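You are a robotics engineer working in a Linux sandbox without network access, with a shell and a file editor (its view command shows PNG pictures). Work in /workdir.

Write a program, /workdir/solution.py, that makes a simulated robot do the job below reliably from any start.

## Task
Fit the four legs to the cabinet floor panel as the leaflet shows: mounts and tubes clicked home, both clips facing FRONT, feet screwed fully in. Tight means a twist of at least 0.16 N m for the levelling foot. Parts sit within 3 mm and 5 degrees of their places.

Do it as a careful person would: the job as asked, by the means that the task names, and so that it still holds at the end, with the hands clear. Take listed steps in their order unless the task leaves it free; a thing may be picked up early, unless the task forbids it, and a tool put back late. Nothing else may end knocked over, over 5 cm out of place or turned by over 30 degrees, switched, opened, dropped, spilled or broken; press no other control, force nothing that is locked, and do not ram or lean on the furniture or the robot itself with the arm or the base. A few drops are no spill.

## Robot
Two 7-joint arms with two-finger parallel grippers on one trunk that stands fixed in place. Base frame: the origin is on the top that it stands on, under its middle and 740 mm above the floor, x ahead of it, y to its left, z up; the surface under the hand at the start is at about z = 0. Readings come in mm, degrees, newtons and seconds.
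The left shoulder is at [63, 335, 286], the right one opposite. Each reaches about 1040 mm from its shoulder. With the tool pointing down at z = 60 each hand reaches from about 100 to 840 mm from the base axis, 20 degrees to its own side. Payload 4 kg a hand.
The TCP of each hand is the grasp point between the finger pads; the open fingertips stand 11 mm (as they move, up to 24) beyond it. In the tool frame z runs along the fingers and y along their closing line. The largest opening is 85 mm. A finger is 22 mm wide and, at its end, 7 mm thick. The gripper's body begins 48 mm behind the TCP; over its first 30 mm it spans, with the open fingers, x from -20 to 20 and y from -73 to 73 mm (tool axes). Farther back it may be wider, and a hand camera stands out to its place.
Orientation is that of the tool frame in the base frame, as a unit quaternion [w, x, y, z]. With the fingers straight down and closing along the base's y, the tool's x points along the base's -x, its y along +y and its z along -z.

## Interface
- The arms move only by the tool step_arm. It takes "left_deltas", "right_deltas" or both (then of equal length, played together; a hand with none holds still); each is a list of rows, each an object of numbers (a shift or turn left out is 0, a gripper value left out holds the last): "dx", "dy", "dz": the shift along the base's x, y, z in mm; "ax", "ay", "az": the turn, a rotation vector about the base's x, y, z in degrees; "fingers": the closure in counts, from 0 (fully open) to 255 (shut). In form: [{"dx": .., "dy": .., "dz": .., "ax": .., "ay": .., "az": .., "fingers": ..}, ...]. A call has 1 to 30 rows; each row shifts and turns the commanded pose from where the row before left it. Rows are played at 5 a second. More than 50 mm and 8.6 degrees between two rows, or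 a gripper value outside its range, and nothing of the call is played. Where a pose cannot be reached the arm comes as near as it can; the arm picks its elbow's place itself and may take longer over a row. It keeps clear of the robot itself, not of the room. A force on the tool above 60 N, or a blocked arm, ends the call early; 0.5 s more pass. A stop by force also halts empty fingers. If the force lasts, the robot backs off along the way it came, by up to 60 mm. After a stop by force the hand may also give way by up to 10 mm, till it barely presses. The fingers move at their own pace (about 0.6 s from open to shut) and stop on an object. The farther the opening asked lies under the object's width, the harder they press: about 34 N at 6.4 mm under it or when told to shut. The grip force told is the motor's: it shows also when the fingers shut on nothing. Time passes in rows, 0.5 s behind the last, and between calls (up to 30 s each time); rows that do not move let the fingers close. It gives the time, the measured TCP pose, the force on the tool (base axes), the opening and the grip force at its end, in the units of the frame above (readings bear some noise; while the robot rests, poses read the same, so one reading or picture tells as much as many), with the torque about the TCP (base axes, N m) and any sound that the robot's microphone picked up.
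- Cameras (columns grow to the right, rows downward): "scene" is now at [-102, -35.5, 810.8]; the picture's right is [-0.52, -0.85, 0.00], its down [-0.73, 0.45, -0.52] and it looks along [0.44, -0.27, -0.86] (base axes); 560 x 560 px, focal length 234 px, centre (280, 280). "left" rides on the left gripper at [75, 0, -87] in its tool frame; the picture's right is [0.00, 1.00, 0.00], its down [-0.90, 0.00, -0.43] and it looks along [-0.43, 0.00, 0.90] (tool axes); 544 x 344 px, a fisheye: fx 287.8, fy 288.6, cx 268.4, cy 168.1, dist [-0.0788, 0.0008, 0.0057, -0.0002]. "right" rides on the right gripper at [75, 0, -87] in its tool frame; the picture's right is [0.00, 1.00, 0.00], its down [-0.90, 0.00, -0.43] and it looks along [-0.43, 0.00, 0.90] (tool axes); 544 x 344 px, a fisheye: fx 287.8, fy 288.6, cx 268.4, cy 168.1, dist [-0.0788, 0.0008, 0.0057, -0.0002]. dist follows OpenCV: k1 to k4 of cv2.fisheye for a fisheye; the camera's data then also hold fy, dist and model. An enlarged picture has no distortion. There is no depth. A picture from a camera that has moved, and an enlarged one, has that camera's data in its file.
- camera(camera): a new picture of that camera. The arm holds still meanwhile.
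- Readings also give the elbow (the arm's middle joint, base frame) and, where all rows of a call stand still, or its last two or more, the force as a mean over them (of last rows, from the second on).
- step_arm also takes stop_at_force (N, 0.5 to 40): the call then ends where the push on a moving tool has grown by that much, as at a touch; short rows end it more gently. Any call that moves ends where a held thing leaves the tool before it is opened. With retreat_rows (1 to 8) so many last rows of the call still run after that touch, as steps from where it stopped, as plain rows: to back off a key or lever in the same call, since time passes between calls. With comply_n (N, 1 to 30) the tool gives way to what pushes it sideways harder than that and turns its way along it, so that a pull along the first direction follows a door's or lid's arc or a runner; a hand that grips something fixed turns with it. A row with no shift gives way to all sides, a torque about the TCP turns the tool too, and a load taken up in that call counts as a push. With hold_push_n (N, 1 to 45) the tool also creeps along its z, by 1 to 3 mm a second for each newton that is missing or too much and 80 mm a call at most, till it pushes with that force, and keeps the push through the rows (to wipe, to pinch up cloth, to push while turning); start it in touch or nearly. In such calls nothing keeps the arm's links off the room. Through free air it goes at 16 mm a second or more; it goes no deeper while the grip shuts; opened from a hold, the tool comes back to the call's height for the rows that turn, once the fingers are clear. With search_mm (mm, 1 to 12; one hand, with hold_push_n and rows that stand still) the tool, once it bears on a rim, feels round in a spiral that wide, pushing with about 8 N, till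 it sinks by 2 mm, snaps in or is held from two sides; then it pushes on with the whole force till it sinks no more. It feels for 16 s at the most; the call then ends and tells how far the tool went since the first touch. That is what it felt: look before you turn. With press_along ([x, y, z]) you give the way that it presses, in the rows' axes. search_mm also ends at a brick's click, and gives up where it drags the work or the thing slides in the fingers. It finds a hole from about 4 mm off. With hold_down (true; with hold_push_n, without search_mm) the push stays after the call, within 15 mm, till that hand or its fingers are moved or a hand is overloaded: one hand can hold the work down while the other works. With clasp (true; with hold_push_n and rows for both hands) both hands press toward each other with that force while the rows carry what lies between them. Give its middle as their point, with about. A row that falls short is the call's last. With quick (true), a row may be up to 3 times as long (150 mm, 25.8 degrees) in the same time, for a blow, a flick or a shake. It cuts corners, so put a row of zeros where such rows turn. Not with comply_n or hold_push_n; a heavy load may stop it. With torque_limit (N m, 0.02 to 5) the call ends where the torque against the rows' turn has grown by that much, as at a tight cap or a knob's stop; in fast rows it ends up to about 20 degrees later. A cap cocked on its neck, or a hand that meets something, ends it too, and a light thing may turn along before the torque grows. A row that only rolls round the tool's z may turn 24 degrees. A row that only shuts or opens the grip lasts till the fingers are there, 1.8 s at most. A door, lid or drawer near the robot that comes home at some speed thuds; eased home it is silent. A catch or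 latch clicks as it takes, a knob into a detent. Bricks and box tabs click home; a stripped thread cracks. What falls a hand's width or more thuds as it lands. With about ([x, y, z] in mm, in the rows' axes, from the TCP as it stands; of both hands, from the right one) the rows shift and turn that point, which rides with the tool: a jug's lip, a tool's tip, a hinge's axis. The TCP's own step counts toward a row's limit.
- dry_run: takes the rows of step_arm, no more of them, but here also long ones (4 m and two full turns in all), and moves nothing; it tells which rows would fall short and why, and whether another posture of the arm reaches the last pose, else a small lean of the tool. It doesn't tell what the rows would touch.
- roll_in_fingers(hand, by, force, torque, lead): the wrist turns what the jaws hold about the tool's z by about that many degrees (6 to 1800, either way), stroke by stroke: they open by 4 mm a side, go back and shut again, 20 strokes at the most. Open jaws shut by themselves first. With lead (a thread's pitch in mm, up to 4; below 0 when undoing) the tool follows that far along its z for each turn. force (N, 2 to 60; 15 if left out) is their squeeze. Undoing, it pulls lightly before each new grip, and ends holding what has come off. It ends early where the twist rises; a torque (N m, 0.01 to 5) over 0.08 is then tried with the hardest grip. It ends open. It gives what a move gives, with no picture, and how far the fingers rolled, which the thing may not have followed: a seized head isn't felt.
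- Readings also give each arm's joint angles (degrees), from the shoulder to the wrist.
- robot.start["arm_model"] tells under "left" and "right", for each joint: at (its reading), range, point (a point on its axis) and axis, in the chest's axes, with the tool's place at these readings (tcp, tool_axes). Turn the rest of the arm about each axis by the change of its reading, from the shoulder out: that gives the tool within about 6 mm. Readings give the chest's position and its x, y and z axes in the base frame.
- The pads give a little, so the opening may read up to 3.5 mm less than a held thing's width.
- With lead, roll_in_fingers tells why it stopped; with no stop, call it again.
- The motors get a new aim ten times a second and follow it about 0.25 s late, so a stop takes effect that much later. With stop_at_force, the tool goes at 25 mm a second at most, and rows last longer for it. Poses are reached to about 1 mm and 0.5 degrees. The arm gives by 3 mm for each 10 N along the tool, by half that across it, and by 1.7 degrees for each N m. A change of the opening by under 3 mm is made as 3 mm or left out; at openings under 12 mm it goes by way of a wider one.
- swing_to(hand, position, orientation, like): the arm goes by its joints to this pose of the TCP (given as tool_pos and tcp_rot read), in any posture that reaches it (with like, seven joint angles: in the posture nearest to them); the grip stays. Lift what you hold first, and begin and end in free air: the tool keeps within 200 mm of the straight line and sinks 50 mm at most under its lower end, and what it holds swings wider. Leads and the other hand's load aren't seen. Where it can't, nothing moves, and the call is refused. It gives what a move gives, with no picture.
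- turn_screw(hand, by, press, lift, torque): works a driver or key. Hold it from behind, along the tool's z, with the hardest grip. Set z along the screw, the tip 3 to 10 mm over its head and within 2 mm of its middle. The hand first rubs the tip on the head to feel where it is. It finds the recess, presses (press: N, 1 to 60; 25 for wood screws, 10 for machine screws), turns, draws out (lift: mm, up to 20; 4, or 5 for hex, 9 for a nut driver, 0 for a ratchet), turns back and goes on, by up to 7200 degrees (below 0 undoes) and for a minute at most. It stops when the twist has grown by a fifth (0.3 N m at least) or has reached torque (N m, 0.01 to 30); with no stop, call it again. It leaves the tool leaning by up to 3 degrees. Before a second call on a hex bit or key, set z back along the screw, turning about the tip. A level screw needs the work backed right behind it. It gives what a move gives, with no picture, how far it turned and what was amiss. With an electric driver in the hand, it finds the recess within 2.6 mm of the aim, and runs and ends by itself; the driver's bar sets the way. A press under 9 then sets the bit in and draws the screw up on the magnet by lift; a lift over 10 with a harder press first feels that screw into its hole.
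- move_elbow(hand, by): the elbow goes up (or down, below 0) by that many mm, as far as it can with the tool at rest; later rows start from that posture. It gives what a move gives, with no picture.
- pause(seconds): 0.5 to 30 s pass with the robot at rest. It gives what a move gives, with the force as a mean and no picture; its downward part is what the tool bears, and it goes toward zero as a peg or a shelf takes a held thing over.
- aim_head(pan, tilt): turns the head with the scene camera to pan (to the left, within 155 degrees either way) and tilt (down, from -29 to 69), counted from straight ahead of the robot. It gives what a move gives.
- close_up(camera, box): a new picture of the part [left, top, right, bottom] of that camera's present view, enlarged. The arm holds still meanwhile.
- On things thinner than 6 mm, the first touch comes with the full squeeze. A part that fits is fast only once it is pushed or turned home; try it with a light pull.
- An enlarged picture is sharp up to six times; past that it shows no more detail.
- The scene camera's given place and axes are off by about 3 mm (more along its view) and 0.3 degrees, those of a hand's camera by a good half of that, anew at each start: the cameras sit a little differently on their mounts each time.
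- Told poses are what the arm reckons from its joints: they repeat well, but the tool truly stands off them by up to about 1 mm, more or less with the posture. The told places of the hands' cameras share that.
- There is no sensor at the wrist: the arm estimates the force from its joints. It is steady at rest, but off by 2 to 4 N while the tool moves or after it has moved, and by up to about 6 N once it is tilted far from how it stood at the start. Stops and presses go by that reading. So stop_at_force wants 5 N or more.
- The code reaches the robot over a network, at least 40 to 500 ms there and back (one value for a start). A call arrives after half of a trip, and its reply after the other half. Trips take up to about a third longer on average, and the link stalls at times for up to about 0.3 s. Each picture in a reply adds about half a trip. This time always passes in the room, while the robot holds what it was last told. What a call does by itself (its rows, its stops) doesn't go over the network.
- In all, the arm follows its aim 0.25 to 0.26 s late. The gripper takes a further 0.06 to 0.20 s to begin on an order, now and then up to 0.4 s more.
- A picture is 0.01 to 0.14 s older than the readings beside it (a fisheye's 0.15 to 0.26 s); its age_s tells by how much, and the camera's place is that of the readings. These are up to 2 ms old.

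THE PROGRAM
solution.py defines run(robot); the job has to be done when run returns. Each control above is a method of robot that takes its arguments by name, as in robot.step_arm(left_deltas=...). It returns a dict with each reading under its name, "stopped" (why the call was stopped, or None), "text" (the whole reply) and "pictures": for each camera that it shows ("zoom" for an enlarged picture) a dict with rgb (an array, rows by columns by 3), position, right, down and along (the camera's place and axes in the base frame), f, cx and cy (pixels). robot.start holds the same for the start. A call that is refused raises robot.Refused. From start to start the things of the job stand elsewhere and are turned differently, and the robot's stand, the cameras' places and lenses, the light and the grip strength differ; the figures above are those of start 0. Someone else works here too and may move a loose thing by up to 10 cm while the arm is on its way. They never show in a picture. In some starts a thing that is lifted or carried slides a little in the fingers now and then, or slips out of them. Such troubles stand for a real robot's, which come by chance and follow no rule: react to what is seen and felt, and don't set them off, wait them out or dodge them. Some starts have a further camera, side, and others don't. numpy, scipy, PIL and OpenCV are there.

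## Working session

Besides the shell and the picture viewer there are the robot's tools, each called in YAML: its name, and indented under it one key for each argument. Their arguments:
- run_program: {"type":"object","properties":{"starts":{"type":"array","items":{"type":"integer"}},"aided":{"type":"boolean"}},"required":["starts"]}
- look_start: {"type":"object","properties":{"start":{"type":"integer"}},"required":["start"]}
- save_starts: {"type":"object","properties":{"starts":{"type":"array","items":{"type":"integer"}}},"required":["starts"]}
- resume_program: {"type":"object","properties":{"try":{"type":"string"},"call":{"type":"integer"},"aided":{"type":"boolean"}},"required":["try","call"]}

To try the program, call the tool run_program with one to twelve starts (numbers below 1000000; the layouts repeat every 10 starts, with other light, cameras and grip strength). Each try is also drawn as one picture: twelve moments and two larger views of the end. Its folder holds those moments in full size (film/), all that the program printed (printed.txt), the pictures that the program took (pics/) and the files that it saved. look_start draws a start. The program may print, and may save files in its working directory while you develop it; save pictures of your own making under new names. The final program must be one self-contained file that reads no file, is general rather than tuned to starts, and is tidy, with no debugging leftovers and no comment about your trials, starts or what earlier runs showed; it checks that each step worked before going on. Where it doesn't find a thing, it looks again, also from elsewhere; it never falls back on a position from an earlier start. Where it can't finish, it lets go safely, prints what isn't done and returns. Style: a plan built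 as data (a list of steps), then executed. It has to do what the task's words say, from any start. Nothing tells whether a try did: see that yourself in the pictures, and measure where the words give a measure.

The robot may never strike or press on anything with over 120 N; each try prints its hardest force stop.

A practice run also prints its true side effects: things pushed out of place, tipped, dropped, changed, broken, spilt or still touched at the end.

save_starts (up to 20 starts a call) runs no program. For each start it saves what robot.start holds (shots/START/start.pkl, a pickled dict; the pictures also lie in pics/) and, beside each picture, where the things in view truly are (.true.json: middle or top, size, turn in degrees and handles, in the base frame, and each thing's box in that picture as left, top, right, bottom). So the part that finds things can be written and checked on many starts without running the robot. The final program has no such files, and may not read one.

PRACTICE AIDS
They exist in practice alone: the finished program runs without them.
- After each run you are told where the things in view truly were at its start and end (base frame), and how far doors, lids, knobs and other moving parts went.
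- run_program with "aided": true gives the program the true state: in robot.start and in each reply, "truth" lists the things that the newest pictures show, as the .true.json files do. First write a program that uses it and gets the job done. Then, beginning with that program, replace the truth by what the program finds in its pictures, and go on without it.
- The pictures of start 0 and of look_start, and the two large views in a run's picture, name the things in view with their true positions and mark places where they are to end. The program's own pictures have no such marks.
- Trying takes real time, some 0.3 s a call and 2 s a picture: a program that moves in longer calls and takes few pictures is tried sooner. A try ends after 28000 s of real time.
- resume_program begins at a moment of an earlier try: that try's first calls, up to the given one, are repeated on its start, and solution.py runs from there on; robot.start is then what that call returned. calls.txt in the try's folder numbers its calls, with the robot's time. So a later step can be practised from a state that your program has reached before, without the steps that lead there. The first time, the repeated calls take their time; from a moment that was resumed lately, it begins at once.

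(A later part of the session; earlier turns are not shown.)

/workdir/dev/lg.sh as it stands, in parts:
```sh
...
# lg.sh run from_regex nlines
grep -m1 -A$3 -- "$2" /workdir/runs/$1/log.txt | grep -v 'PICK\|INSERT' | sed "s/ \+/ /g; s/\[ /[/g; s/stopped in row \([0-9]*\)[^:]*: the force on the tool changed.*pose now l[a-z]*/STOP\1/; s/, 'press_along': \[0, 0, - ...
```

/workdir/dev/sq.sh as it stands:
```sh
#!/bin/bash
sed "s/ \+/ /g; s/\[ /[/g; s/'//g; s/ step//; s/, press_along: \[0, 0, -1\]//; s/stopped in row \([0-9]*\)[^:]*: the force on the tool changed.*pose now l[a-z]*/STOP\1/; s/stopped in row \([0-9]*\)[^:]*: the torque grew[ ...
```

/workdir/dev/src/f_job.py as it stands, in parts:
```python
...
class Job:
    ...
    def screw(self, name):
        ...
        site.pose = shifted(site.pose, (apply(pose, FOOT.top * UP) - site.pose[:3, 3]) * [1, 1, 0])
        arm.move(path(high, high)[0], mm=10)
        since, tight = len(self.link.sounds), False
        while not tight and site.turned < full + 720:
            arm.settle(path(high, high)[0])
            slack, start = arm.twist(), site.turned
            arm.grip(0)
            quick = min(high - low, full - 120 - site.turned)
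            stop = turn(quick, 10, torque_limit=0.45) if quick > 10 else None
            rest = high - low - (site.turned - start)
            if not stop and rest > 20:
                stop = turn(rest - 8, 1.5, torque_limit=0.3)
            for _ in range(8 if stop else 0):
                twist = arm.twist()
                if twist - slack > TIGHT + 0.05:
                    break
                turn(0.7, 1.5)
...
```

run_program:
  starts: [20,21,22,23,24,25,26,27,28,29]
  aided: true

```text
start 20: the program ran to its end; ended at 1443 s after 717 calls; force stops 0; side effects: none; picture: runs/031_start20/film.png
truly, at the start (base frame, mm): toe kick clip middle [449.0, -89.0, 14.0], turned -73.0 degrees; toe kick clip middle [540.0, -42.0, 14.0], turned -130.0 degrees; leg mount middle [299.0, -49.0, 28.0], turned 25.0 degrees; leg tube middle [439.0, -572.0, 55.0], turned -91.0 degrees; levelling foot middle [570.0, -625.0, 22.0], turned -86.0 degrees; leg mount middle [266.0, 24.0, 28.0], turned 25.0 degrees; leg tube middle [359.0, -570.0, 55.0], turned -91.0 degrees; levelling foot middle [20.0, -577.0, 22.0], turned 55.0 degrees; leg mount middle [195.0, -96.0, 28.0], turned 25.0 degrees; leg tube middle [279.0, -569.0, 55.0], turned -91.0 degrees; levelling foot middle [277.0, -649.0, 30.0], turned -91.0 degrees; leg mount middle [162.0, -24.0, 28.0], turned 25.0 degrees; leg tube middle [199.0, -567.0, 55.0], turned -91.0 degrees; levelling foot middle [108.0, -489.0, 22.0], turned -23.0 degrees; drilled board middle [231.0, -36.0, 10.0], turned -65.0 degrees; drilled block middle [318.0, -609.0, 15.0], turned -91.0 degrees
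truly, at the end (base frame, mm): toe kick clip middle [241.0, -234.0, 62.0], turned -89.0 degrees; toe kick clip middle [242.0, -424.0, 62.0], turned -89.0 degrees; leg mount middle [406.0, -424.0, 28.0], turned -90.0 degrees; leg tube middle [406.0, -424.0, 73.0], turned -92.0 degrees; levelling foot middle [406.0, -424.0, 119.0], turned -73.0 degrees; leg mount middle [406.0, -234.0, 28.0], turned -90.0 degrees; leg tube middle [406.0, -234.0, 73.0], turned -2.0 degrees; levelling foot middle [246.0, -234.0, 119.0], turned 170.0 degrees; leg mount middle [246.0, -424.0, 28.0], turned -90.0 degrees; leg tube middle [246.0, -424.0, 73.0], turned -92.0 degrees; levelling foot middle [406.0, -234.0, 119.0], turned -18.0 degrees; leg mount middle [246.0, -234.0, 28.0], turned -90.0 degrees; leg tube middle [246.0, -234.0, 73.0], turned -2.0 degrees; levelling foot middle [246.0, -424.0, 119.0], turned 20.0 degrees; leaflet middle [604.0, 553.0, 133.0], turned -90.0 degrees; drilled block middle [318.0, -609.0, 15.0], turned -91.0 degrees
slide the front right clip on: the fingers missed the clip
slide the front right clip on: the clip had to be laid down another way
slide the front right clip on: the clip slipped out of the fingers
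All four legs are fitted.
sim 1442 real 813 calls 717 ssssssss

start 21: the program ran to its end; ended at 1477 s after 676 calls; force stops 0; side effects: none; picture: runs/031_start21/film.png
truly, at the start (base frame, mm): toe kick clip middle [443.0, 50.0, 14.0], turned -88.0 degrees; toe kick clip middle [567.0, 94.0, 14.0], turned -99.0 degrees; leg mount middle [338.0, 97.0, 28.0], turned 32.0 degrees; leg tube middle [479.0, -389.0, 55.0], turned -85.0 degrees; levelling foot middle [568.0, -456.0, 22.0], turned 107.0 degrees; leg mount middle [296.0, 165.0, 28.0], turned 32.0 degrees; leg tube middle [399.0, -397.0, 55.0], turned -85.0 degrees; levelling foot middle [407.0, -477.0, 30.0], turned -85.0 degrees; leg mount middle [241.0, 37.0, 28.0], turned 32.0 degrees; leg tube middle [319.0, -404.0, 55.0], turned -85.0 degrees; levelling foot middle [327.0, -484.0, 30.0], turned -85.0 degrees; leg mount middle [199.0, 105.0, 28.0], turned 32.0 degrees; leg tube middle [240.0, -412.0, 55.0], turned -85.0 degrees; levelling foot middle [123.0, -470.0, 22.0], turned 44.0 degrees; drilled board middle [268.0, 101.0, 10.0], turned -58.0 degrees; cabinet floor panel middle [370.0, -180.0, 10.0], turned -90.0 degrees
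truly, at the end (base frame, mm): toe kick clip middle [292.0, -85.0, 62.0], turned -89.0 degrees; toe kick clip middle [292.0, -274.0, 62.0], turned -90.0 degrees; leg mount middle [457.0, -85.0, 28.0], turned -90.0 degrees; leg tube middle [456.0, -274.0, 73.0], turned -93.0 degrees; levelling foot middle [456.0, -274.0, 118.0], turned 121.0 degrees; leg mount middle [296.0, -84.0, 28.0], turned -91.0 degrees; leg tube middle [457.0, -85.0, 73.0], turned -2.0 degrees; levelling foot middle [457.0, -85.0, 118.0], turned -25.0 degrees; leg mount middle [456.0, -274.0, 28.0], turned -91.0 degrees; leg tube middle [296.0, -84.0, 73.0], turned -3.0 degrees; levelling foot middle [296.0, -84.0, 118.0], turned -11.0 degrees; leg mount middle [296.0, -274.0, 28.0], turned -91.0 degrees; leg tube middle [296.0, -274.0, 73.0], turned -3.0 degrees; levelling foot middle [296.0, -274.0, 118.0], turned 79.0 degrees; beaded slat middle [245.0, 388.0, 15.0], turned -89.0 degrees; beaded slat middle [315.0, 386.0, 15.0], turned -91.0 degrees
set the front right foot in: the foot was not where it had been seen
All four legs are fitted.
sim 1477 real 920 calls 676 ssssssssppp

start 22: the program ran to its end; ended at 1236 s after 529 calls; force stops 0; side effects: none; picture: runs/031_start22/film.png
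truly, at the start (base frame, mm): toe kick clip middle [474.0, 140.0, 14.0], turned -79.0 degrees; toe kick clip middle [538.0, 238.0, 14.0], turned -77.0 degrees; leg mount middle [376.0, 174.0, 28.0], turned -2.0 degrees; leg tube middle [456.0, -325.0, 55.0], turned -96.0 degrees; levelling foot middle [589.0, -360.0, 22.0], turned 108.0 degrees; leg mount middle [379.0, 254.0, 28.0], turned -2.0 degrees; leg tube middle [377.0, -316.0, 55.0], turned -96.0 degrees; levelling foot middle [368.0, -396.0, 30.0], turned -96.0 degrees; leg mount middle [262.0, 178.0, 28.0], turned -2.0 degrees; leg tube middle [297.0, -308.0, 55.0], turned -96.0 degrees; levelling foot middle [289.0, -387.0, 30.0], turned -96.0 degrees; leg mount middle [265.0, 258.0, 28.0], turned -2.0 degrees; leg tube middle [218.0, -300.0, 55.0], turned -96.0 degrees; levelling foot middle [209.0, -379.0, 30.0], turned -96.0 degrees; leaflet middle [642.0, -33.0, 133.0], turned -91.0 degrees; drilled block middle [333.0, -352.0, 15.0], turned -96.0 degrees
truly, at the end (base frame, mm): toe kick clip middle [291.0, -174.0, 62.0], turned -88.0 degrees; toe kick clip middle [292.0, 16.0, 62.0], turned -90.0 degrees; leg mount middle [456.0, 16.0, 28.0], turned -91.0 degrees; leg tube middle [456.0, -174.0, 73.0], turned -92.0 degrees; levelling foot middle [456.0, 16.0, 119.0], turned 161.0 degrees; leg mount middle [296.0, 16.0, 28.0], turned -90.0 degrees; leg tube middle [456.0, 16.0, 73.0], turned -93.0 degrees; levelling foot middle [296.0, 16.0, 119.0], turned -38.0 degrees; leg mount middle [296.0, -174.0, 28.0], turned -90.0 degrees; leg tube middle [296.0, -174.0, 73.0], turned -91.0 degrees; levelling foot middle [296.0, -174.0, 119.0], turned -51.0 degrees; leg mount middle [456.0, -174.0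, 28.0], turned -90.0 degrees; leg tube middle [296.0, 16.0, 73.0], turned -91.0 degrees; levelling foot middle [456.0, -174.0, 118.0], turned -68.0 degrees; beaded slat middle [245.0, 488.0, 15.0], turned -89.0 degrees; beaded slat middle [315.0, 486.0, 15.0], turned -91.0 degrees
All four legs are fitted.
sim 1236 real 716 calls 529 ssssssssps

start 23: the program ran to its end; ended at 367 s after 194 calls; force stops 0; side effects: none; picture: runs/031_start23/film.png
truly, at the start (base frame, mm): toe kick clip middle [368.0, 25.0, 14.0], turned -92.0 degrees; toe kick clip middle [479.0, 79.0, 14.0], turned -83.0 degrees; leg mount middle [260.0, 24.0, 28.0], turned 14.0 degrees; leg tube middle [439.0, -442.0, 55.0], turned -88.0 degrees; levelling foot middle [118.0, -430.0, 22.0], turned 83.0 degrees; leg mount middle [240.0, 102.0, 28.0], turned 14.0 degrees; leg tube middle [359.0, -445.0, 55.0], turned -88.0 degrees; levelling foot middle [571.0, -541.0, 22.0], turned 175.0 degrees; leg mount middle [149.0, -4.0, 28.0], turned 14.0 degrees; leg tube middle [279.0, -448.0, 55.0], turned -88.0 degrees; levelling foot middle [99.0, -525.0, 22.0], turned 123.0 degrees; leg mount middle [129.0, 73.0, 28.0], turned 14.0 degrees; leg tube middle [199.0, -450.0, 55.0], turned -88.0 degrees; levelling foot middle [425.0, -565.0, 22.0], turned -26.0 degrees; drilled board middle [195.0, 49.0, 10.0], turned -76.0 degrees; cabinet floor panel middle [320.0, -230.0, 10.0], turned -90.0 degrees
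truly, at the end (base frame, mm): toe kick clip middle [368.0, 25.0, 14.0], turned -92.0 degrees; toe kick clip middle [479.0, 79.0, 14.0], turned -83.0 degrees; leg mount middle [245.0, -135.0, 28.0], turned 91.0 degrees; leg tube middle [406.0, -325.0, 73.0], turned -90.0 degrees; levelling foot middle [118.0, -430.0, 22.0], turned 83.0 degrees; leg mount middle [405.0, -135.0, 28.0], turned -90.0 degrees; leg tube middle [492.0, -221.0, 17.0], turned -179.0 degrees; levelling foot middle [571.0, -541.0, 22.0], turned 175.0 degrees; leg mount middle [246.0, -325.0, 28.0], turned 90.0 degrees; leg tube middle [245.0, -135.0, 73.0], turned -1.0 degrees; leg mount middle [406.0, -325.0, 28.0], turned -90.0 degrees; leg tube middle [405.0, -135.0, 73.0], turned 1.0 degrees; levelling foot middle [425.0, -565.0, 22.0], turned -26.0 degrees; cabinet floor panel middle [321.0, -230.0, 10.0], turned -90.0 degrees; drilled board middle [195.0, 49.0, 10.0], turned -76.0 degrees; leaflet middle [604.0, -230.0, 133.0], turned -90.0 degrees
click the back left tube home: the tube slipped out of the fingers
click the back left tube home: the tube cannot be reached
click the front right tube home: the tube cannot be reached
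Not done: click the front right tube home; slide t
sim 367 real 247 calls 194 sssstsss

start 24: the program ran to its end; ended at 1373 s after 644 calls; force stops 0; side effects: none; picture: runs/031_start24/film.png
truly, at the start (base frame, mm): toe kick clip middle [382.0, -143.0, 14.0], turned -96.0 degrees; toe kick clip middle [482.0, -86.0, 14.0], turned -99.0 degrees; leg mount middle [288.0, -129.0, 28.0], turned 4.0 degrees; leg tube middle [409.0, -622.0, 55.0], turned -93.0 degrees; levelling foot middle [404.0, -702.0, 30.0], turned -93.0 degrees; leg mount middle [282.0, -49.0, 28.0], turned 4.0 degrees; leg tube middle [329.0, -617.0, 55.0], turned -93.0 degrees; levelling foot middle [-1.0, -607.0, 22.0], turned 75.0 degrees; leg mount middle [174.0, -137.0, 28.0], turned 4.0 degrees; leg tube middle [249.0, -613.0, 55.0], turned -93.0 degrees; levelling foot middle [91.0, -638.0, 22.0], turned -178.0 degrees; leg mount middle [168.0, -57.0, 28.0], turned 4.0 degrees; leg tube middle [169.0, -608.0, 55.0], turned -93.0 degrees; levelling foot middle [18.0, -439.0, 22.0], turned -1.0 degrees; drilled block middle [287.0, -655.0, 15.0], turned -93.0 degrees; drilled board middle [228.0, -93.0, 10.0], turned -86.0 degrees
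truly, at the end (base frame, mm): toe kick clip middle [192.0, -285.0, 62.0], turned -89.0 degrees; toe kick clip middle [192.0, -474.0, 62.0], turned -89.0 degrees; leg mount middle [356.0, -284.0, 28.0], turned -90.0 degrees; leg tube middle [356.0, -475.0, 73.0], turned -92.0 degrees; levelling foot middle [356.0, -475.0, 119.0], turned -80.0 degrees; leg mount middle [356.0, -475.0, 28.0], turned -90.0 degrees; leg tube middle [196.0, -285.0, 73.0], turned -92.0 degrees; levelling foot middle [196.0, -475.0, 118.0], turned 120.0 degrees; leg mount middle [196.0, -285.0, 28.0], turned 90.0 degrees; leg tube middle [356.0, -284.0, 73.0], turned -2.0 degrees; levelling foot middle [356.0, -284.0, 118.0], turned -89.0 degrees; leg mount middle [196.0, -475.0, 28.0], turned -89.0 degrees; leg tube middle [196.0, -475.0, 73.0], turned -1.0 degrees; levelling foot middle [196.0, -285.0, 119.0], turned 148.0 degrees; leaflet middle [554.0, 503.0, 133.0], turned -90.0 degrees; drilled block middle [287.0, -655.0, 15.0], turned -93.0 degrees
All four legs are fitted.
sim 1373 real 809 calls 644 ssssssssps

start 25: the program ran to its end; ended at 1137 s after 562 calls; force stops 0; side effects: none; picture: runs/031_start25/film.png
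truly, at the start (base frame, mm): toe kick clip middle [456.0, 72.0, 14.0], turned -113.0 degrees; toe kick clip middle [383.0, 143.0, 14.0], turned -86.0 degrees; leg mount middle [229.0, 88.0, 28.0], turned 1.0 degrees; leg tube middle [454.0, -359.0, 55.0], turned -91.0 degrees; levelling foot middle [575.0, -414.0, 22.0], turned 121.0 degrees; leg mount middle [228.0, 168.0, 28.0], turned 1.0 degrees; leg tube middle [374.0, -358.0, 55.0], turned -91.0 degrees; levelling foot middle [373.0, -480.0, 22.0], turned -106.0 degrees; leg mount middle [115.0, 87.0, 28.0], turned 1.0 degrees; leg tube middle [294.0, -356.0, 55.0], turned -91.0 degrees; levelling foot middle [138.0, -186.0, 22.0], turned 87.0 degrees; leg mount middle [114.0, 167.0, 28.0], turned 1.0 degrees; leg tube middle [214.0, -355.0, 55.0], turned -91.0 degrees; levelling foot middle [74.0, -455.0, 22.0], turned 129.0 degrees; leaflet middle [604.0, -130.0, 133.0], turned -90.0 degrees; cabinet floor panel middle [320.0, -130.0, 10.0], turned -90.0 degrees
truly, at the end (base frame, mm): toe kick clip middle [241.0, -225.0, 62.0], turned -89.0 degrees; toe kick clip middle [241.0, -35.0, 62.0], turned -89.0 degrees; leg mount middle [246.0, -224.0, 28.0], turned -90.0 degrees; leg tube middle [406.0, -34.0, 73.0], turned -91.0 degrees; levelling foot middle [406.0, -224.0, 119.0], turned 148.0 degrees; leg mount middle [406.0, -34.0, 28.0], turned -90.0 degrees; leg tube middle [406.0, -224.0, 73.0], turned -91.0 degrees; levelling foot middle [406.0, -34.0, 119.0], turned -48.0 degrees; leg mount middle [406.0, -224.0, 28.0], turned -90.0 degrees; leg tube middle [246.0, -34.0, 73.0], turned -2.0 degrees; levelling foot middle [246.0, -224.0, 119.0], turned 106.0 degrees; leg mount middle [246.0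, -34.0, 28.0], turned -90.0 degrees; leg tube middle [246.0, -224.0, 73.0], turned -1.0 degrees; levelling foot middle [246.0, -34.0, 119.0], turned -129.0 degrees; beaded slat middle [265.0, 436.0, 15.0], turned -91.0 degrees; beaded slat middle [335.0, 438.0, 15.0], turned -89.0 degrees
All four legs are fitted.
sim 1137 real 681 calls 562 ssssssss

start 26: the program ran to its end; ended at 1248 s after 538 calls; force stops 0; side effects: none; picture: runs/031_start26/film.png
truly, at the start (base frame, mm): toe kick clip middle [469.0, 60.0, 14.0], turned -80.0 degrees; toe kick clip middle [498.0, 155.0, 14.0], turned -118.0 degrees; leg mount middle [357.0, 103.0, 28.0], turned 19.0 degrees; leg tube middle [495.0, -390.0, 55.0], turned -88.0 degrees; levelling foot middle [548.0, -471.0, 22.0], turned 100.0 degrees; leg mount middle [331.0, 178.0, 28.0], turned 19.0 degrees; leg tube middle [415.0, -393.0, 55.0], turned -88.0 degrees; levelling foot middle [418.0, -473.0, 30.0], turned -88.0 degrees; leg mount middle [249.0, 65.0, 28.0], turned 19.0 degrees; leg tube middle [335.0, -396.0, 55.0], turned -88.0 degrees; levelling foot middle [338.0, -476.0, 30.0], turned -88.0 degrees; leg mount middle [223.0, 141.0, 28.0], turned 19.0 degrees; leg tube middle [255.0, -399.0, 55.0], turned -88.0 degrees; levelling foot middle [77.0, -453.0, 22.0], turned 134.0 degrees; drilled block middle [377.0, -435.0, 15.0], turned -88.0 degrees; cabinet floor panel middle [370.0, -180.0, 10.0], turned -90.0 degrees
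truly, at the end (base frame, mm): toe kick clip middle [292.0, -85.0, 62.0], turned -88.0 degrees; toe kick clip middle [292.0, -274.0, 62.0], turned -88.0 degrees; leg mount middle [457.0, -84.0, 28.0], turned -90.0 degrees; leg tube middle [457.0, -274.0, 73.0], turned -92.0 degrees; levelling foot middle [297.0, -84.0, 119.0], turned 159.0 degrees; leg mount middle [457.0, -274.0, 28.0], turned -90.0 degrees; leg tube middle [457.0, -84.0, 73.0], turned -92.0 degrees; levelling foot middle [457.0, -274.0, 119.0], turned -60.0 degrees; leg mount middle [297.0, -84.0, 28.0], turned -90.0 degrees; leg tube middle [297.0, -84.0, 73.0], turned -1.0 degrees; levelling foot middle [457.0, -84.0, 119.0], turned -30.0 degrees; leg mount middle [297.0, -274.0, 28.0], turned -90.0 degrees; leg tube middle [297.0, -274.0, 73.0], turned -2.0 degrees; levelling foot middle [297.0, -274.0, 119.0], turned -123.0 degrees; beaded slat middle [245.0, 388.0, 15.0], turned -89.0 degrees; beaded slat middle [315.0, 386.0, 15.0], turned -91.0 degrees
All four legs are fitted.
sim 1248 real 701 calls 538 ssssssss

start 27: the program ran to its end; ended at 1258 s after 627 calls; force stops 0; side effects: none; picture: runs/031_start27/film.png
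truly, at the start (base frame, mm): toe kick clip middle [452.0, -99.0, 14.0], turned -72.0 degrees; toe kick clip middle [459.0, -4.0, 14.0], turned -116.0 degrees; leg mount middle [345.0, -85.0, 28.0], turned 2.0 degrees; leg tube middle [449.0, -555.0, 55.0], turned -93.0 degrees; levelling foot middle [557.0, -594.0, 22.0], turned -124.0 degrees; leg mount middle [342.0, -5.0, 28.0], turned 2.0 degrees; leg tube middle [369.0, -551.0, 55.0], turned -93.0 degrees; levelling foot middle [58.0, -569.0, 22.0], turned -65.0 degrees; leg mount middle [231.0, -90.0, 28.0], turned 2.0 degrees; leg tube middle [289.0, -547.0, 55.0], turned -93.0 degrees; levelling foot middle [119.0, -655.0, 22.0], turned -158.0 degrees; leg mount middle [228.0, -10.0, 28.0], turned 2.0 degrees; leg tube middle [210.0, -543.0, 55.0], turned -93.0 degrees; levelling foot middle [80.0, -463.0, 22.0], turned 180.0 degrees; drilled block middle [327.0, -589.0, 15.0], turned -93.0 degrees; leaflet middle [597.0, -315.0, 133.0], turned -89.0 degrees
truly, at the end (base frame, mm): toe kick clip middle [241.0, -234.0, 62.0], turned -88.0 degrees; toe kick clip middle [241.0, -423.0, 62.0], turned -90.0 degrees; leg mount middle [406.0, -424.0, 28.0], turned -91.0 degrees; leg tube middle [406.0, -424.0, 73.0], turned -93.0 degrees; levelling foot middle [407.0, -234.0, 119.0], turned -81.0 degrees; leg mount middle [407.0, -234.0, 28.0], turned -90.0 degrees; leg tube middle [407.0, -234.0, 73.0], turned -2.0 degrees; levelling foot middle [246.0, -424.0, 118.0], turned -7.0 degrees; leg mount middle [246.0, -234.0, 28.0], turned 90.0 degrees; leg tube middle [246.0, -424.0, 73.0], turned -92.0 degrees; levelling foot middle [406.0, -424.0, 118.0], turned -98.0 degrees; leg mount middle [246.0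, -424.0, 28.0], turned -90.0 degrees; leg tube middle [246.0, -234.0, 73.0], turned -2.0 degrees; levelling foot middle [246.0, -234.0, 118.0], turned -76.0 degrees; leaflet middle [603.0, 553.0, 133.0], turned -90.0 degrees; drilled block middle [327.0, -589.0, 15.0], turned -93.0 degrees
All four legs are fitted.
sim 1258 real 764 calls 627 sssssssspsps

start 28: the program ran to its end; ended at 1176 s after 580 calls; force stops 0; side effects: none; picture: runs/031_start28/film.png
truly, at the start (base frame, mm): toe kick clip middle [433.0, 50.0, 14.0], turned -97.0 degrees; toe kick clip middle [592.0, 126.0, 14.0], turned -73.0 degrees; leg mount middle [312.0, 76.0, 28.0], turned 4.0 degrees; leg tube middle [490.0, -402.0, 55.0], turned -90.0 degrees; levelling foot middle [580.0, -506.0, 22.0], turned 127.0 degrees; leg mount middle [306.0, 155.0, 28.0], turned 4.0 degrees; leg tube middle [410.0, -401.0, 55.0], turned -90.0 degrees; levelling foot middle [410.0, -481.0, 30.0], turned -90.0 degrees; leg mount middle [198.0, 67.0, 28.0], turned 4.0 degrees; leg tube middle [330.0, -401.0, 55.0], turned -90.0 degrees; levelling foot middle [330.0, -481.0, 30.0], turned -90.0 degrees; leg mount middle [192.0, 147.0, 28.0], turned 4.0 degrees; leg tube middle [250.0, -401.0, 55.0], turned -90.0 degrees; levelling foot middle [169.0, -418.0, 22.0], turned -164.0 degrees; leaflet middle [654.0, -180.0, 133.0], turned -90.0 degrees; drilled block middle [370.0, -441.0, 15.0], turned -90.0 degrees
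truly, at the end (base frame, mm): toe kick clip middle [292.0, -84.0, 62.0], turned -89.0 degrees; toe kick clip middle [292.0, -274.0, 62.0], turned -89.0 degrees; leg mount middle [456.0, -84.0, 28.0], turned -90.0 degrees; leg tube middle [456.0, -84.0, 73.0], turned -92.0 degrees; levelling foot middle [456.0, -274.0, 119.0], turned 155.0 degrees; leg mount middle [296.0, -84.0, 28.0], turned -90.0 degrees; leg tube middle [456.0, -274.0, 73.0], turned -92.0 degrees; levelling foot middle [456.0, -84.0, 119.0], turned -31.0 degrees; leg mount middle [296.0, -274.0, 28.0], turned -90.0 degrees; leg tube middle [296.0, -84.0, 73.0], turned -2.0 degrees; levelling foot middle [296.0, -84.0, 119.0], turned -16.0 degrees; leg mount middle [456.0, -274.0, 28.0], turned -90.0 degrees; leg tube middle [296.0, -274.0, 73.0], turned -92.0 degrees; levelling foot middle [296.0, -274.0, 119.0], turned -123.0 degrees; beaded slat middle [245.0, 388.0, 15.0], turned -89.0 degrees; beaded slat middle [315.0, 386.0, 15.0], turned -91.0 degrees
set the front left foot in: the foot was not where it had been seen
All four legs are fitted.
sim 1176 real 700 calls 580 ssssssss

start 29: the program ran to its end; ended at 1047 s after 516 calls; force stops 0; side effects: none; picture: runs/031_start29/film.png
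truly, at the start (base frame, mm): toe kick clip middle [398.0, -269.0, 14.0], turned -96.0 degrees; toe kick clip middle [464.0, -186.0, 14.0], turned -77.0 degrees; leg mount middle [238.0, -237.0, 28.0], turned -6.0 degrees; leg tube middle [390.0, -702.0, 55.0], turned -90.0 degrees; levelling foot middle [495.0, -775.0, 22.0], turned -43.0 degrees; leg mount middle [246.0, -157.0, 28.0], turned -6.0 degrees; leg tube middle [310.0, -702.0, 55.0], turned -90.0 degrees; levelling foot middle [71.0, -468.0, 22.0], turned -124.0 degrees; leg mount middle [125.0, -225.0, 28.0], turned -6.0 degrees; leg tube middle [230.0, -702.0, 55.0], turned -90.0 degrees; levelling foot middle [-3.0, -640.0, 22.0], turned -100.0 degrees; leg mount middle [133.0, -146.0, 28.0], turned -6.0 degrees; leg tube middle [150.0, -702.0, 55.0], turned -90.0 degrees; levelling foot middle [31.0, -772.0, 22.0], turned 102.0 degrees; cup hinge middle [431.0, 38.0, 42.0], turned -93.0 degrees; drilled block middle [270.0, -742.0, 15.0], turned -90.0 degrees
truly, at the end (base frame, mm): toe kick clip middle [191.0, -575.0, 62.0], turned -90.0 degrees; toe kick clip middle [191.0, -385.0, 63.0], turned -88.0 degrees; leg mount middle [355.0, -385.0, 29.0], turned -91.0 degrees; leg tube middle [195.0, -575.0, 73.0], turned -3.0 degrees; levelling foot middle [355.0, -575.0, 118.0], turned -45.0 degrees; leg mount middle [355.0, -575.0, 28.0], turned -91.0 degrees; leg tube middle [195.0, -385.0, 74.0], turned -2.0 degrees; levelling foot middle [195.0, -385.0, 120.0], turned -58.0 degrees; leg mount middle [195.0, -385.0, 29.0], turned 89.0 degrees; leg tube middle [355.0, -385.0, 74.0], turned -2.0 degrees; levelling foot middle [355.0, -385.0, 120.0], turned -28.0 degrees; leg mount middle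 [195.0, -575.0, 28.0], turned -91.0 degrees; leg tube middle [355.0, -575.0, 73.0], turned -92.0 degrees; levelling foot middle [195.0, -575.0, 118.0], turned 129.0 degrees; leaflet middle [553.0, 417.0, 133.0], turned -90.0 degrees; drilled block middle [270.0, -742.0, 15.0], turned -90.0 degrees
screw the front left foot tight: step_arm was refused: row 1 steps farther than a row can; nothing moved
All four legs are fitted.
sim 1047 real 669 calls 515 ssssssssppp
```

```bash
cd /workdir/runs; for s in 21 22 24 27 29; do echo "== $s"; grep -B2 -A1 'heard: pop' 031_start$s/log.txt | /workdir/dev/sq.sh 330 | sed 's/ J [-0-9 ]*/ /; s/tube([^)]*)[^ ]*//; s/clip([^)]*)[^ ]*//; s/hold_push: 8/HP/; s/torque_li/TL/; s/stopped in row/STOP/; s/(right hand): the torque grew.*ed [a-z]* //; s/ w [0-9.]*//' | cut -c1-175; done
```

```text
== 21
 765.0 #339 paus r 0 {seconds: 1.0} [457.1 -274.1 156.1 132.8 0.2 0.2] F [0.5 -0.8 -0.1] T [0.31, 0.38, -0.03]  foot(456,-274,128)-126/0 ount(456,-274,28)-90/0
 766.7 #340 r 1 [457.3 -274. 156.3 132.8 0.2 0.2] F [1.2 -0.8 0.7] T [0.29, 0.46, -0.04]  foot(456,-274,128)-126/0 ount(456,-274,28)-90/0
 778.3 #341 r 27 {HP, TL: 0.45} [457.7 -273.5 153.1 -117.2 0.3 0.2] F [-1.1 1.8 5.5] T [-0.15, 0.16, 0.1] heard: pop  foot(457,-274,125)-16/0 ount(457,-274,28)-90/0
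 780.1 #342 r 1 [457.7 -273.7 153.1 -117.2 0.3 0.3] F [0.7 0.7 -0.3] T [-0.18, 0.29, 0.06]  foot(457,-274,125)-16/0 ount(457,-274,28)-90/0
--
1083.1 #488 paus r 0 {seconds: 1.0} [296.8 -84. 150.8 171.4 -0.1 -0.1] F [1.2 -0.7 1.3] T [0.12, 0.26, -0.03]  ount(297,-84,28)-90/0  foot(297,-84,122)-38/0
1085.1 #489 r 1 [296.9 -83.6 151.1 171.4 -0.1 -0.1] F [1.2 -0.5 1.8] T [0.13, 0.27, 0.0]  ount(297,-84,28)-90/0  foot(297,-84,122)-38/0
1096.5 #490 r 27 {HP, TL: 0.45} [296.7 -83.5 148.3 -79. -0.1 0.2] F [0.2 -1.6 7.8] T [0.08, 0.45, 0.16] heard: pop  ount(297,-84,28)-91/0  foot(297,-84,119)71/0
1098.4 #491 r 1 [296.8 -83.6 148.3 -79. -0. 0.2] F [2.2 0. 0.4] T [0.07, 0.42, 0.12]  ount(297,-84,28)-91/0  foot(297,-84,119)71/0
--
1430.7 #652 paus r 0 {seconds: 1.0} [296.6 -274.9 146.9 138.5 0. 0.1] F [-0.8 -1. 1.6] T [0.18, -0.14, 0.07]  ount(296,-274,28)-91/0  foot(296,-274,119)80/0
1432.7 #653 r 1 [297. -274.5 147.5 138.5 -0.1 -0.1] F [2.3 1.7 3.8] T [0.15, 0.31, 0.12]  ount(296,-274,28)-91/0  foot(296,-275,119)80/0
1433.9 #654 r 30 {HP, TL: 0.3} [296.9 -274.6 147.5 138.1 -0.1 -0.1] F [0.9 -0.1 0.8] T [0.07, 0.01, 0.22] TSTOP3  ount(296,-274,28)-91/0  foot(296,-275,119)79/0
1435.8 #655 paus r 0 {seconds: 1.0} [297. -274.4 147.4 138.1 -0.1 0. ] F [0.5 -0.3 0.5] T [0.07, 0.04, 0.24]  ount(296,-274,28)-91/0  foot(296,-275,119)79/0
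== 22
 759.1 #343 l 1 [453.1 -171.7 172.8 -44.9 -14. -0.7] F [1.4 1.1 0.2] T [-0.11, 0.2, 0.15]  ount(456,-174,28)-90/0 foot(456,-174,145)-66/1
 762.2 #344 l 11 {stop_at_f: 8} [453.5 -171.8 162. -44.9 -14.1 -0.8] F [2.9 1.1 0.9] T [-0.24, 0.39, 0.22]  ount(456,-174,28)-90/0 foot(456,-174,134)-66/1
 763.8 #345 l 4 {stop_at_f: 8} [453.8 -171.9 158.1 -44.9 -14.1 -1.1] F [2.3 2.5 4.4] T [-0.35, 0.51, 0.08] heard: pop  ount(456,-174,28)-90/0 foot(456,-174,130)-66/0
 765.0 #346 l 1 [453.4 -171.6 155.6 -45. -14. -0.5] F [2.8 1.6 1.8] T [-0.27, 0.33, 0.13] heard: snap  ount(456,-174,28)-90/0 foot(456,-174,130)-66/0
== 24
 557.6 #262 paus r 0 {seconds: 1.0} [355.6 -283.3 159.2 133.6 -0.5 0.1] F [-0.1 -0.8 1.5] T [0.3, 0.13, -0.08] ount(356,-284,28)-89/0  foot(356,-284,131)-86/0
 559.4 #263 r 1 [355.2 -283.7 159.4 133.6 -0.5 0.1] F [-0.4 -1. 0.9] T [0.27, 0.1, -0.07] ount(356,-284,28)-89/0  foot(356,-284,131)-86/0
 566.9 #264 r 27 {HP, TL: 0.45} [355.6 -284.3 156.6 -116.4 -0.5 0.2] F [-2.4 -3.9 9.1] T [0.06, 0.16, -0.14] heard: pop ount(356,-284,28)-89/0  foot(356,-283,128)24/0
 568.5 #265 r 1 [355.2 -284.9 156.6 -116.4 -0.5 0.1] F [0.1 0.6 0.5] T [0.01, 0.09, -0.19] heard: snap ount(356,-284,28)-89/0  foot(356,-284,128)24/0
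== 27
 832.1 #411 paus r 0 {seconds: 1.0} [406. -424. 146.6 109.5 -0.1 0.2] F [0.5 -0.9 1.4] T [-0.01, 0.16, -0.01] ount(406,-424,28)-90/0  foot(406,-424,119)-92/0
 833.8 #412 r 1 [406.4 -423.8 146.9 109.5 -0.1 0.2] F [0.2 -0.3 0.6] T [-0.11, 0.17, 0.02] ount(406,-424,28)-90/0  foot(406,-424,119)-92/0
 836.2 #413 r 30 {HP, TL: 0.3} [406.5 -424. 146.5 103.1 0.1 0.3] F [-2.2 0. -1.1] T [-0.22, -0.21, -0.1] TSTOP7 ount(406,-424,28)-91/0  foot(406,-424,118)-99/0
 837.8 #414 paus r 0 {seconds: 1.0} [406.4 -423.9 146.5 103.1 0.1 0.3] F [-2.2 -0.3 -1.3] T [-0.23, -0.2, -0.09] heard: snap ount(406,-424,28)-91/0  foot(406,-424,118)-99/0
--
 897.1 #445 paus r 0 {seconds: 1.0} [246.3 -233.5 159.7 152.1 -0.2 0.1] F [-2.2 -0.3 -0.6] T [-0.07, -0.29, -0.02]  ount(247,-234,28)90/0  foot(247,-234,131)-73/0
 898.9 #446 r 1 [246.3 -233.6 159.8 152.2 -0.2 0.1] F [-2.1 -0.2 -0.5] T [-0.1, -0.24, -0.04]  ount(247,-234,28)90/0  foot(247,-234,131)-73/0
 906.2 #447 r 27 {HP, TL: 0.45} [246.4 -234.1 157. -97.7 -0.6 0.1] F [-1.2 -3.6 7.7] T [-0.09, 0.15, -0.06] heard: pop  ount(246,-234,28)90/0  foot(246,-234,128)37/0
 907.9 #448 r 1 [246.2 -234.2 156.9 -97.7 -0.4 0.1] F [-0.9 -0.6 -1.3] T [-0.16, 0.0, -0.07] heard: snap  ount(246,-234,28)90/0  foot(246,-234,128)37/0
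== 29
 389.5 #205 r 11 {stop_at_f: 8} [201.9 -386.2 140.7 1.6 21.4 0.5] F [0.7 1.8 1.2] T [-0.42, 0.06, 0.01]   ount(196,-386,28)90/0
 392.1 #206 r 27 {stop_at_f: 8} [201.6 -385.8 121.8 1.6 21.4 0.5] F [0.8 -0.2 -0.6] T [-0.11, 0.15, -0.18] STOP 10 (right hand): the force on the tool changed by as mu   ount(
 413.2 #207 r 5 {hold_push: 12, search_mm: 2.5} [203.3 -386.6 79.4 3.4 22.1 0.4] F [-1.9 6.9 9.8] T [-0.19, 0.24, -0.13] heard: pop   ount(195,-386,29)90/0
 414.6 #208 r 1 [203. -386.4 79.6 3.4 22.1 0.4] F [-0.4 1. -1.5] T [-0.27, 0.07, -0.02]   ount(195,-386,29)90/0
--
 473.5 #240 r 1 [354. -385. 172.8 74.2 -0.2 -0.6] F [0.5 0.2 0.1] T [-0.06, 0.03, -0.2] ount(355,-385,28)-90/0  foot(354,-386,143)-25/1
 476.3 #241 r 11 {stop_at_f: 8} [354.6 -385.3 161.8 74.2 -0.2 -0.6] F [1.9 0.3 -0.6] T [0.1, 0.23, 0.05] ount(355,-385,28)-90/0  foot(355,-386,131)-25/1
 477.2 #242 r 1 [354.7 -385.3 161.7 74.2 -0.2 -0.6] F [0.5 0. -0.8] T [0.0, 0.25, -0.08] heard: pop ount(354,-386,29)-90/0  foot(354,-386,132)-25/0
 479.0 #243 r 6 [354.3 -385.1 221.8 74.2 -0.3 -0.7] F [0.4 1.2 -1.5] T [-0.1, -0.02, -0.14] ount(354,-386,29)-90/0  foot(354,-386,132)-25/0
--
 982.0 #487 paus r 0 {seconds: 1.0} [195. -573.2 153.8 63.9 -0.1 0.1] F [0.8 0.9 -1.4] T [-0.24, 0.02, 0.0]   ount(196,-575,28)-90/0 foot(196,-575,125)-8/0
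 983.7 #488 r 1 [195.3 -573.4 154. 63.8 0.1 -0.4] F [0.5 1.3 -0.6] T [-0.29, 0.14, -0.03]   ount(196,-575,28)-90/0 foot(196,-575,125)-8/0
 990.9 #489 r 27 {HP, TL: 0.45} [194.8 -574.6 151.4 173.6 -0.1 -0.3] F [-2.2 0.3 6.4] T [0.19, 0.02, -0.11] heard: pop   ount(196,-575,28)-90/0 foot(197,-575,122)102/0
 992.3 #490 r 1 [194.7 -574.7 151.4 173.6 -0.1 -0.3] F [-0.4 0.8 -0.6] T [-0.1, -0.09, -0.14]   ount(196,-575,28)-90/0 foot(196,-575,122)102/0
```

```bash
cd /workdir/runs; for r in 017* 018* 019* 02[0-7]*; do echo "== $r: $(tail -1 $r/calls.txt | cut -c1-30) $(grep -c roll_in $r/calls.txt)"; cut -c1-330 $r/printed.txt | head -9; done
```

```text
== 017_start10: 403 655.0 s step_arm 0
-- 0 (0, 0, 1.0) [ -0.1   0.  158.6] F[ 0.2  0.4 -0.7]
8 [ -0.8  -0.2 161. ] F[-1.5 -0.6 -9.4] ['[ -0.8  -0.2 163.5] F[ -1.8  -0.8 -10. ]', '[ -0.7   0.  165.6] F[ 1.   0.7 -1.7]p'] [(405.0, -235.0, 35.0)]
relatch False [  1.    0.3 174.7] F[-0.9 -1.4  2.5] [(407.0, -234.0, 28.0)]
-- 0 (0.6, 0, 0) [ -0.5   0.1 158.4] F[-1.5 -0.1  0. ]
9 [  1.5  -0.3 158.5] F[-2.3  0.2  3.2] ['[  3.9   0.3 159.8] F[-3.8  1.1  4.8]', '[  3.6   0.2 159.8] F[-3.4  1.3  4.7]'] [(407.0, -234.0, 29.0)]
relatch False [  0.7   0.5 174.7] F[ 0.8 -0.8  2.8] [(407.0, -234.0, 28.0)]
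-- 4 (0.6, 0, 0) [  0.2   0.4 158.4] F[-2.2 -1.3  9.3]
9 [  1.8   0.4 158.6] F[-3.5  0.  12.5] ['[  4.5   0.8 159.5] F[-3.  -0.4 11. ]', '[  5.2   0.8 159.1] F[-4.  -0.7 11.1]'] [(407.0, -234.0, 29.0)]
relatch False [  0.1   0.2 174.9] F[ 1.1 -0.2  1.7] [(407.0, -234.0, 28.0)]
== 018_start10: 536 1024.3 s step_arm 0
28(0)
0 20 {} 28(2) 28(-1) 29p(3) 29(1) 29(2) 29(-2) 29(1) 29(-1)
 relatch  28 128
4 20 {} 28(13) 29(12) 29(9) 29(9) 29(12) 29(8) 29(9) 29(6)
 relatch  28 128
0 8 {} 28(2) 29(2) 29(2) 29(-0) 29(0) 29(0) 29(3) 29(-0)
 relatch  28 128
4 8 {} 28(11) 28(9) 28(10) 28(9) 28(9) 28(10) 28(11) 28(7)
 relatch  28 128
== 019_start10: 400 685.6 s step_arm 0
28(2)
fresh 0.1/-3N/m28 t73 0.1/-7N/m28 t73 1.2/-10N/m29 t74 -> 28 
29p(-1) 29(-0)
after strokes 0.4/-1N/m30 t75 2.6/-2N/m32 t77 3.1/-2N/m33 t78 -> 29 
 relatch  28 128
after press 1.7/3N/m29 t74 2.4/-2N/m30 t75 4.4/-2N/m32 t77 -> 29 
29(-0) 29(-2) 29(-1) 29(-2) 29(0) 29(-1) 29(-1) 29(-1) 29(0) 29(-2)
after strokes 0.6/-2N/m30 t75 2.5/-2N/m32 t77 3.4/-2N/m33 t78 -> 29 
 relatch  28 128
== 020_start10: 315 571.0 s step_arm 0
28(3)
0 20 {} 28(1) 28(-0) 28(-0) 29p(-3)
 relatch False [-5 -5 36](-90.0, 0) [-5 -5 43](-90.0, 0) [-3 -3 40](-90.0, 0) [-2 -2 42](-90.0, 0) [-2 -2 42](-90.0, 0) [-2 -3 45](-90.0, 0) [-3 -2 45](-90.0, 0) [ 0 -2 45](-90.0, 0) 
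== 021_start10: 365 632.8 s step_arm 0
28(3)
-1.5 20 {} 29p(-1) 29(-2) (29, -89, 0)
   hard | (28, -89, 0) 51N
   rock | (28, -90, 0) 42N
   lift4 | (28, -89, 0) 46N
   lift9 | (28, -89, 0) 44N
   lift16 | (28, -89, 0) 43N
== 022_start10: 79 119.0 s step_arm 0
48.2/0.1 m28,-90 F0 T0.06
(0, 0, 0, 0, 0, -0.7) |  | 3 | 48.2/0.1 m28,-90 F0 T0.37 | ... | 48.2/-0.1 m28,-90 F0 T0.84 | 48.3/-1.5 m28,-91 F0 T0.48P
(0, 0, 0, 0, 0, 0) | 26 | 1 | 48.1/-1.6 m28,-91 F27 T0.32S | ... | 48.1/-1.6 m28,-91 F27 T0.32S
(0, 0, 0, 0, 0, 0) | 2 | 1 | 48.2/-1.6 m28,-91 F0 T0.29 | ... | 48.2/-1.6 m28,-91 F0 T0.29
(0, 0, 0, 0, 0.5, 0) |  | 10 | 48.2/-1.6 m28,-91 F0 T0.32 | ... | 48.3/-1.8 m28,-91 F-1 T0.08 | 48.2/-2.0 m28,-91 F-1 T0.24
(0, 0, 0, 0, 0, 0) | 26 | 2 | 48.2/-2.0 m28,-91 F25 T0.26 | ... | 48.2/-2.0 m28,-91 F25 T0.26 | 48.2/-2.0 m28,-91 F25 T0.25
(0, 0, 0, 0, -0.5, 0) | 26 | 10 | 48.2/-2.0 m28,-91 F26 T-0.01 | ... | 47.8/-2.0 m28,-91 F26 T0.09 | 47.8/-1.9 m28,-91 F26 T0.13
(0, 0, 0, 0, 0, 0) | 2 | 1 | 47.9/-1.9 m28,-91 F2 T0.13 | ... | 47.9/-1.9 m28,-91 F2 T0.13
(0.5, 0, 0, 0, 0, 0) |  | 12 | 47.9/-1.9 m28,-91 F-0 T0.15 | ... | 47.8/-1.9 m28,-91 F1 T0.15 | 47.7/-1.9 m28,-91 F2 T0.20
== 023_start10: 192 309.3 s step_arm 0
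102.7/45.0 t73 m28,-90 F0 T0.19
(0, 0, 0, 0, 0, -0.7) |  | 12 | 102.7/44.4 t73 m28,-90 F0 T0.27 | ... | 102.7/37.4 t73 m28,-90 F-0 T0.67 | 102.7/36.8 t73 m28,-90 F0 T0.76
102.7/44.6 t73 m28,-90 F1 T-0.26
(0, 0, 1, 0, 0, 0) |  | 3 | 102.7/44.7 t73 m28,-90 F-2 T-0.23 | ... | 102.8/44.8 t73 m28,-90 F-6 T-0.24 | 103.7/44.8 t74 m29,-90 F-7 T-0.33
(0, 0, 0, 0, 0, 0) | 12 | 2 | 102.9/44.8 t73 m28,-90 F13 T-0.27 | ... | 102.9/44.8 t73 m28,-90 F13 T-0.27 | 102.9/45.0 t73 m28,-90 F11 T-0.22
(0, 0, 0, 0, 0, 0) | 24 | 2 | 102.8/45.0 t73 m28,-90 F25 T-0.19 | ... | 102.8/45.0 t73 m28,-90 F25 T-0.19 | 102.8/45.0 t73 m28,-90 F25 T-0.17
(0, 0, 0, 0, 0, 0) | 2 | 1 | 102.9/45.0 t73 m28,-90 F2 T-0.18 | ... | 102.9/45.0 t73 m28,-90 F2 T-0.18
(0, 0, 0, 0, 0, 0) | 15 | 2 | 141.5/44.8 t73 m28,-90 F17 T0.23 | ... | 141.5/44.8 t73 m28,-90 F17 T0.23 | 141.5/44.8 t73 m28,-90 F15 T0.23
(0, 0, 0, 0, 0, 0) | 30 | 2 | 141.4/44.8 t73 m28,-90 F31 T0.21 | ... | 141.4/44.8 t73 m28,-90 F31 T0.21 | 141.4/44.8 t73 m28,-90 F31 T0.24
== 024_start10: 519 1041.0 s step_arm 0
28(0)
-1.5 20 {} 29p(-0) [ 42N slid 9 m28] 29(-2) 29(-0) 29(-2) 29(-1) 29(-2) 29(-1) 29(-1)
0 20 {'hold_push_n': 12} 29(11) 29(13) 29(10) 29(13) 29(11) 29(11) 29(11) 29(13) 29(11) 29(12) 29(11) 29(12)
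0 8 {} 29(0) 29(0) 29(3) 29(-0) 29(-1) 29(-0) 29(-0) 29(-1)
0 8 {'hold_push_n': 6} 29(7) 29(6) 29(5) 29(5) 29(6) 29(6) 29(7) 29(7)
0 8 {'comply_n': 1.5} 29(-0) 29(-0) 29(-1) 29(-0) 29(-1) 29(-1) 29(-1) 29(-2)
== 025_start11: 469 913.4 s step_arm 0
(454.3, -274) t 12:2.4/[29] 20:2.8/[29] 26:3.1/[29] 31:3.6/[28] 36:3.7/[28] 42:3.7/[28]  [120]
(454.3, -274) g 12:0.0/[28] 20:0.7/[28] 26:1.1/[28] 31:1.5/[28] 36:6.7/[28] 42:17.6/[28]  [120]
(294.3, -84) g 12:0.2/[29] 20:0.6/[29] 26:1.8/[28] 31:1.9/[28] 36:5.1/[28] 42:13.6/[28]  [119]
(294.3, -84) t 12:5.6/[28] 20:5.6/[28] 26:5.6/[28] 31:5.7/[28] 36:5.7/[28] 42:5.7/[28]  [119]
== 026_start16: 691 1586.9 s step_arm 0
20 {'hold_push_n': 12} 28|(4,11) 28|(3,12) 28|(2,12) 28|(4,13) 28|(3,12) 28|(3,12) 28|(3,14) 28|(5,13) 28|(2,12) 28|(4,12) 28|(3,14) 28|(2,12) 28|(4,14) 28|(5,14) 28|(3,12)
8 {} 28|(1,9) 28|(3,-1) 28|(0,0) 28|(0,0) 28|(1,4) 28|(0,0) 28|(0,0) 28|(0,0) 28|(1,3) 28|(0,0) 28|(0,3) 28|(0,0) 28|(0,-0) 28|(0,0) 28|(0,1)
8 {'hold_push_n': 12} 28|(1,12) 28|(2,12) 28|(3,11) 28|(5,12) 28|(2,11) 28|(3,12) 28|(3,12) 28|(4,13) 28|(1,12) 28|(2,13) 28|(4,12) 28|(3,13) 28|(3,12) 28|(3,13) 28|(3,12)
Traceback (most recent call last):
  File "solution.py", line 697, in call
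    reply = getattr(self.robot, control)(**arguments)
== 027_start11: 705 1228.4 s step_arm 0
71 0.17 0.14 0.16 0.15 .. 0.07 0.20 0.09 0.08 0.23 0.03 0.15 0.17 0.12 0.22 0.12 0.15 0.08 0.07 0.08 0.11 .. 0.19 0.17 0.06 -0.03 0.10 0.08 net 0.03  foot 121 -48 tube -91
(454.3, -274) t 12:3.0/29 20:3.3/29 26:3.5/29 31:4.2/28 36:4.2/28 42:4.2/28  120
(454.3, -274) g 12:0.0/28 20:0.0/28 26:0.2/28 31:0.2/28 36:0.2/28 42:9.2/28  120
71 0.09 0.13 0.14 0.10 .. 0.12 0.15 0.07 0.08 0.04 0.04 0.00 0.12 0.19 0.05 0.05 0.02 0.11 0.02 0.02 0.06 .. 0.16 0.06 0.04 -0.07 -0.01 -0.04 net -0.05  foot 120 -49 tube -1
(294.3, -84) g 12:0.4/29 20:1.1/29 26:1.5/29 31:1.6/29 36:5.0/29 42:14.9/29  120
(294.3, -84) t 12:3.9/29 20:4.3/29 26:4.4/29 31:4.5/29 36:5.5/28 42:5.5/28  119
71 0.06 0.07 0.03 0.05 .. 0.01 0.04 0.05 0.02 0.11 0.12 0.01 0.12 0.06 0.01 0.11 0.05 0.01 0.18 0.11 0.03 .. 0.05 0.12 0.18 0.12 0.13 0.17 net 0.04  foot 119 -49 tube -91
```

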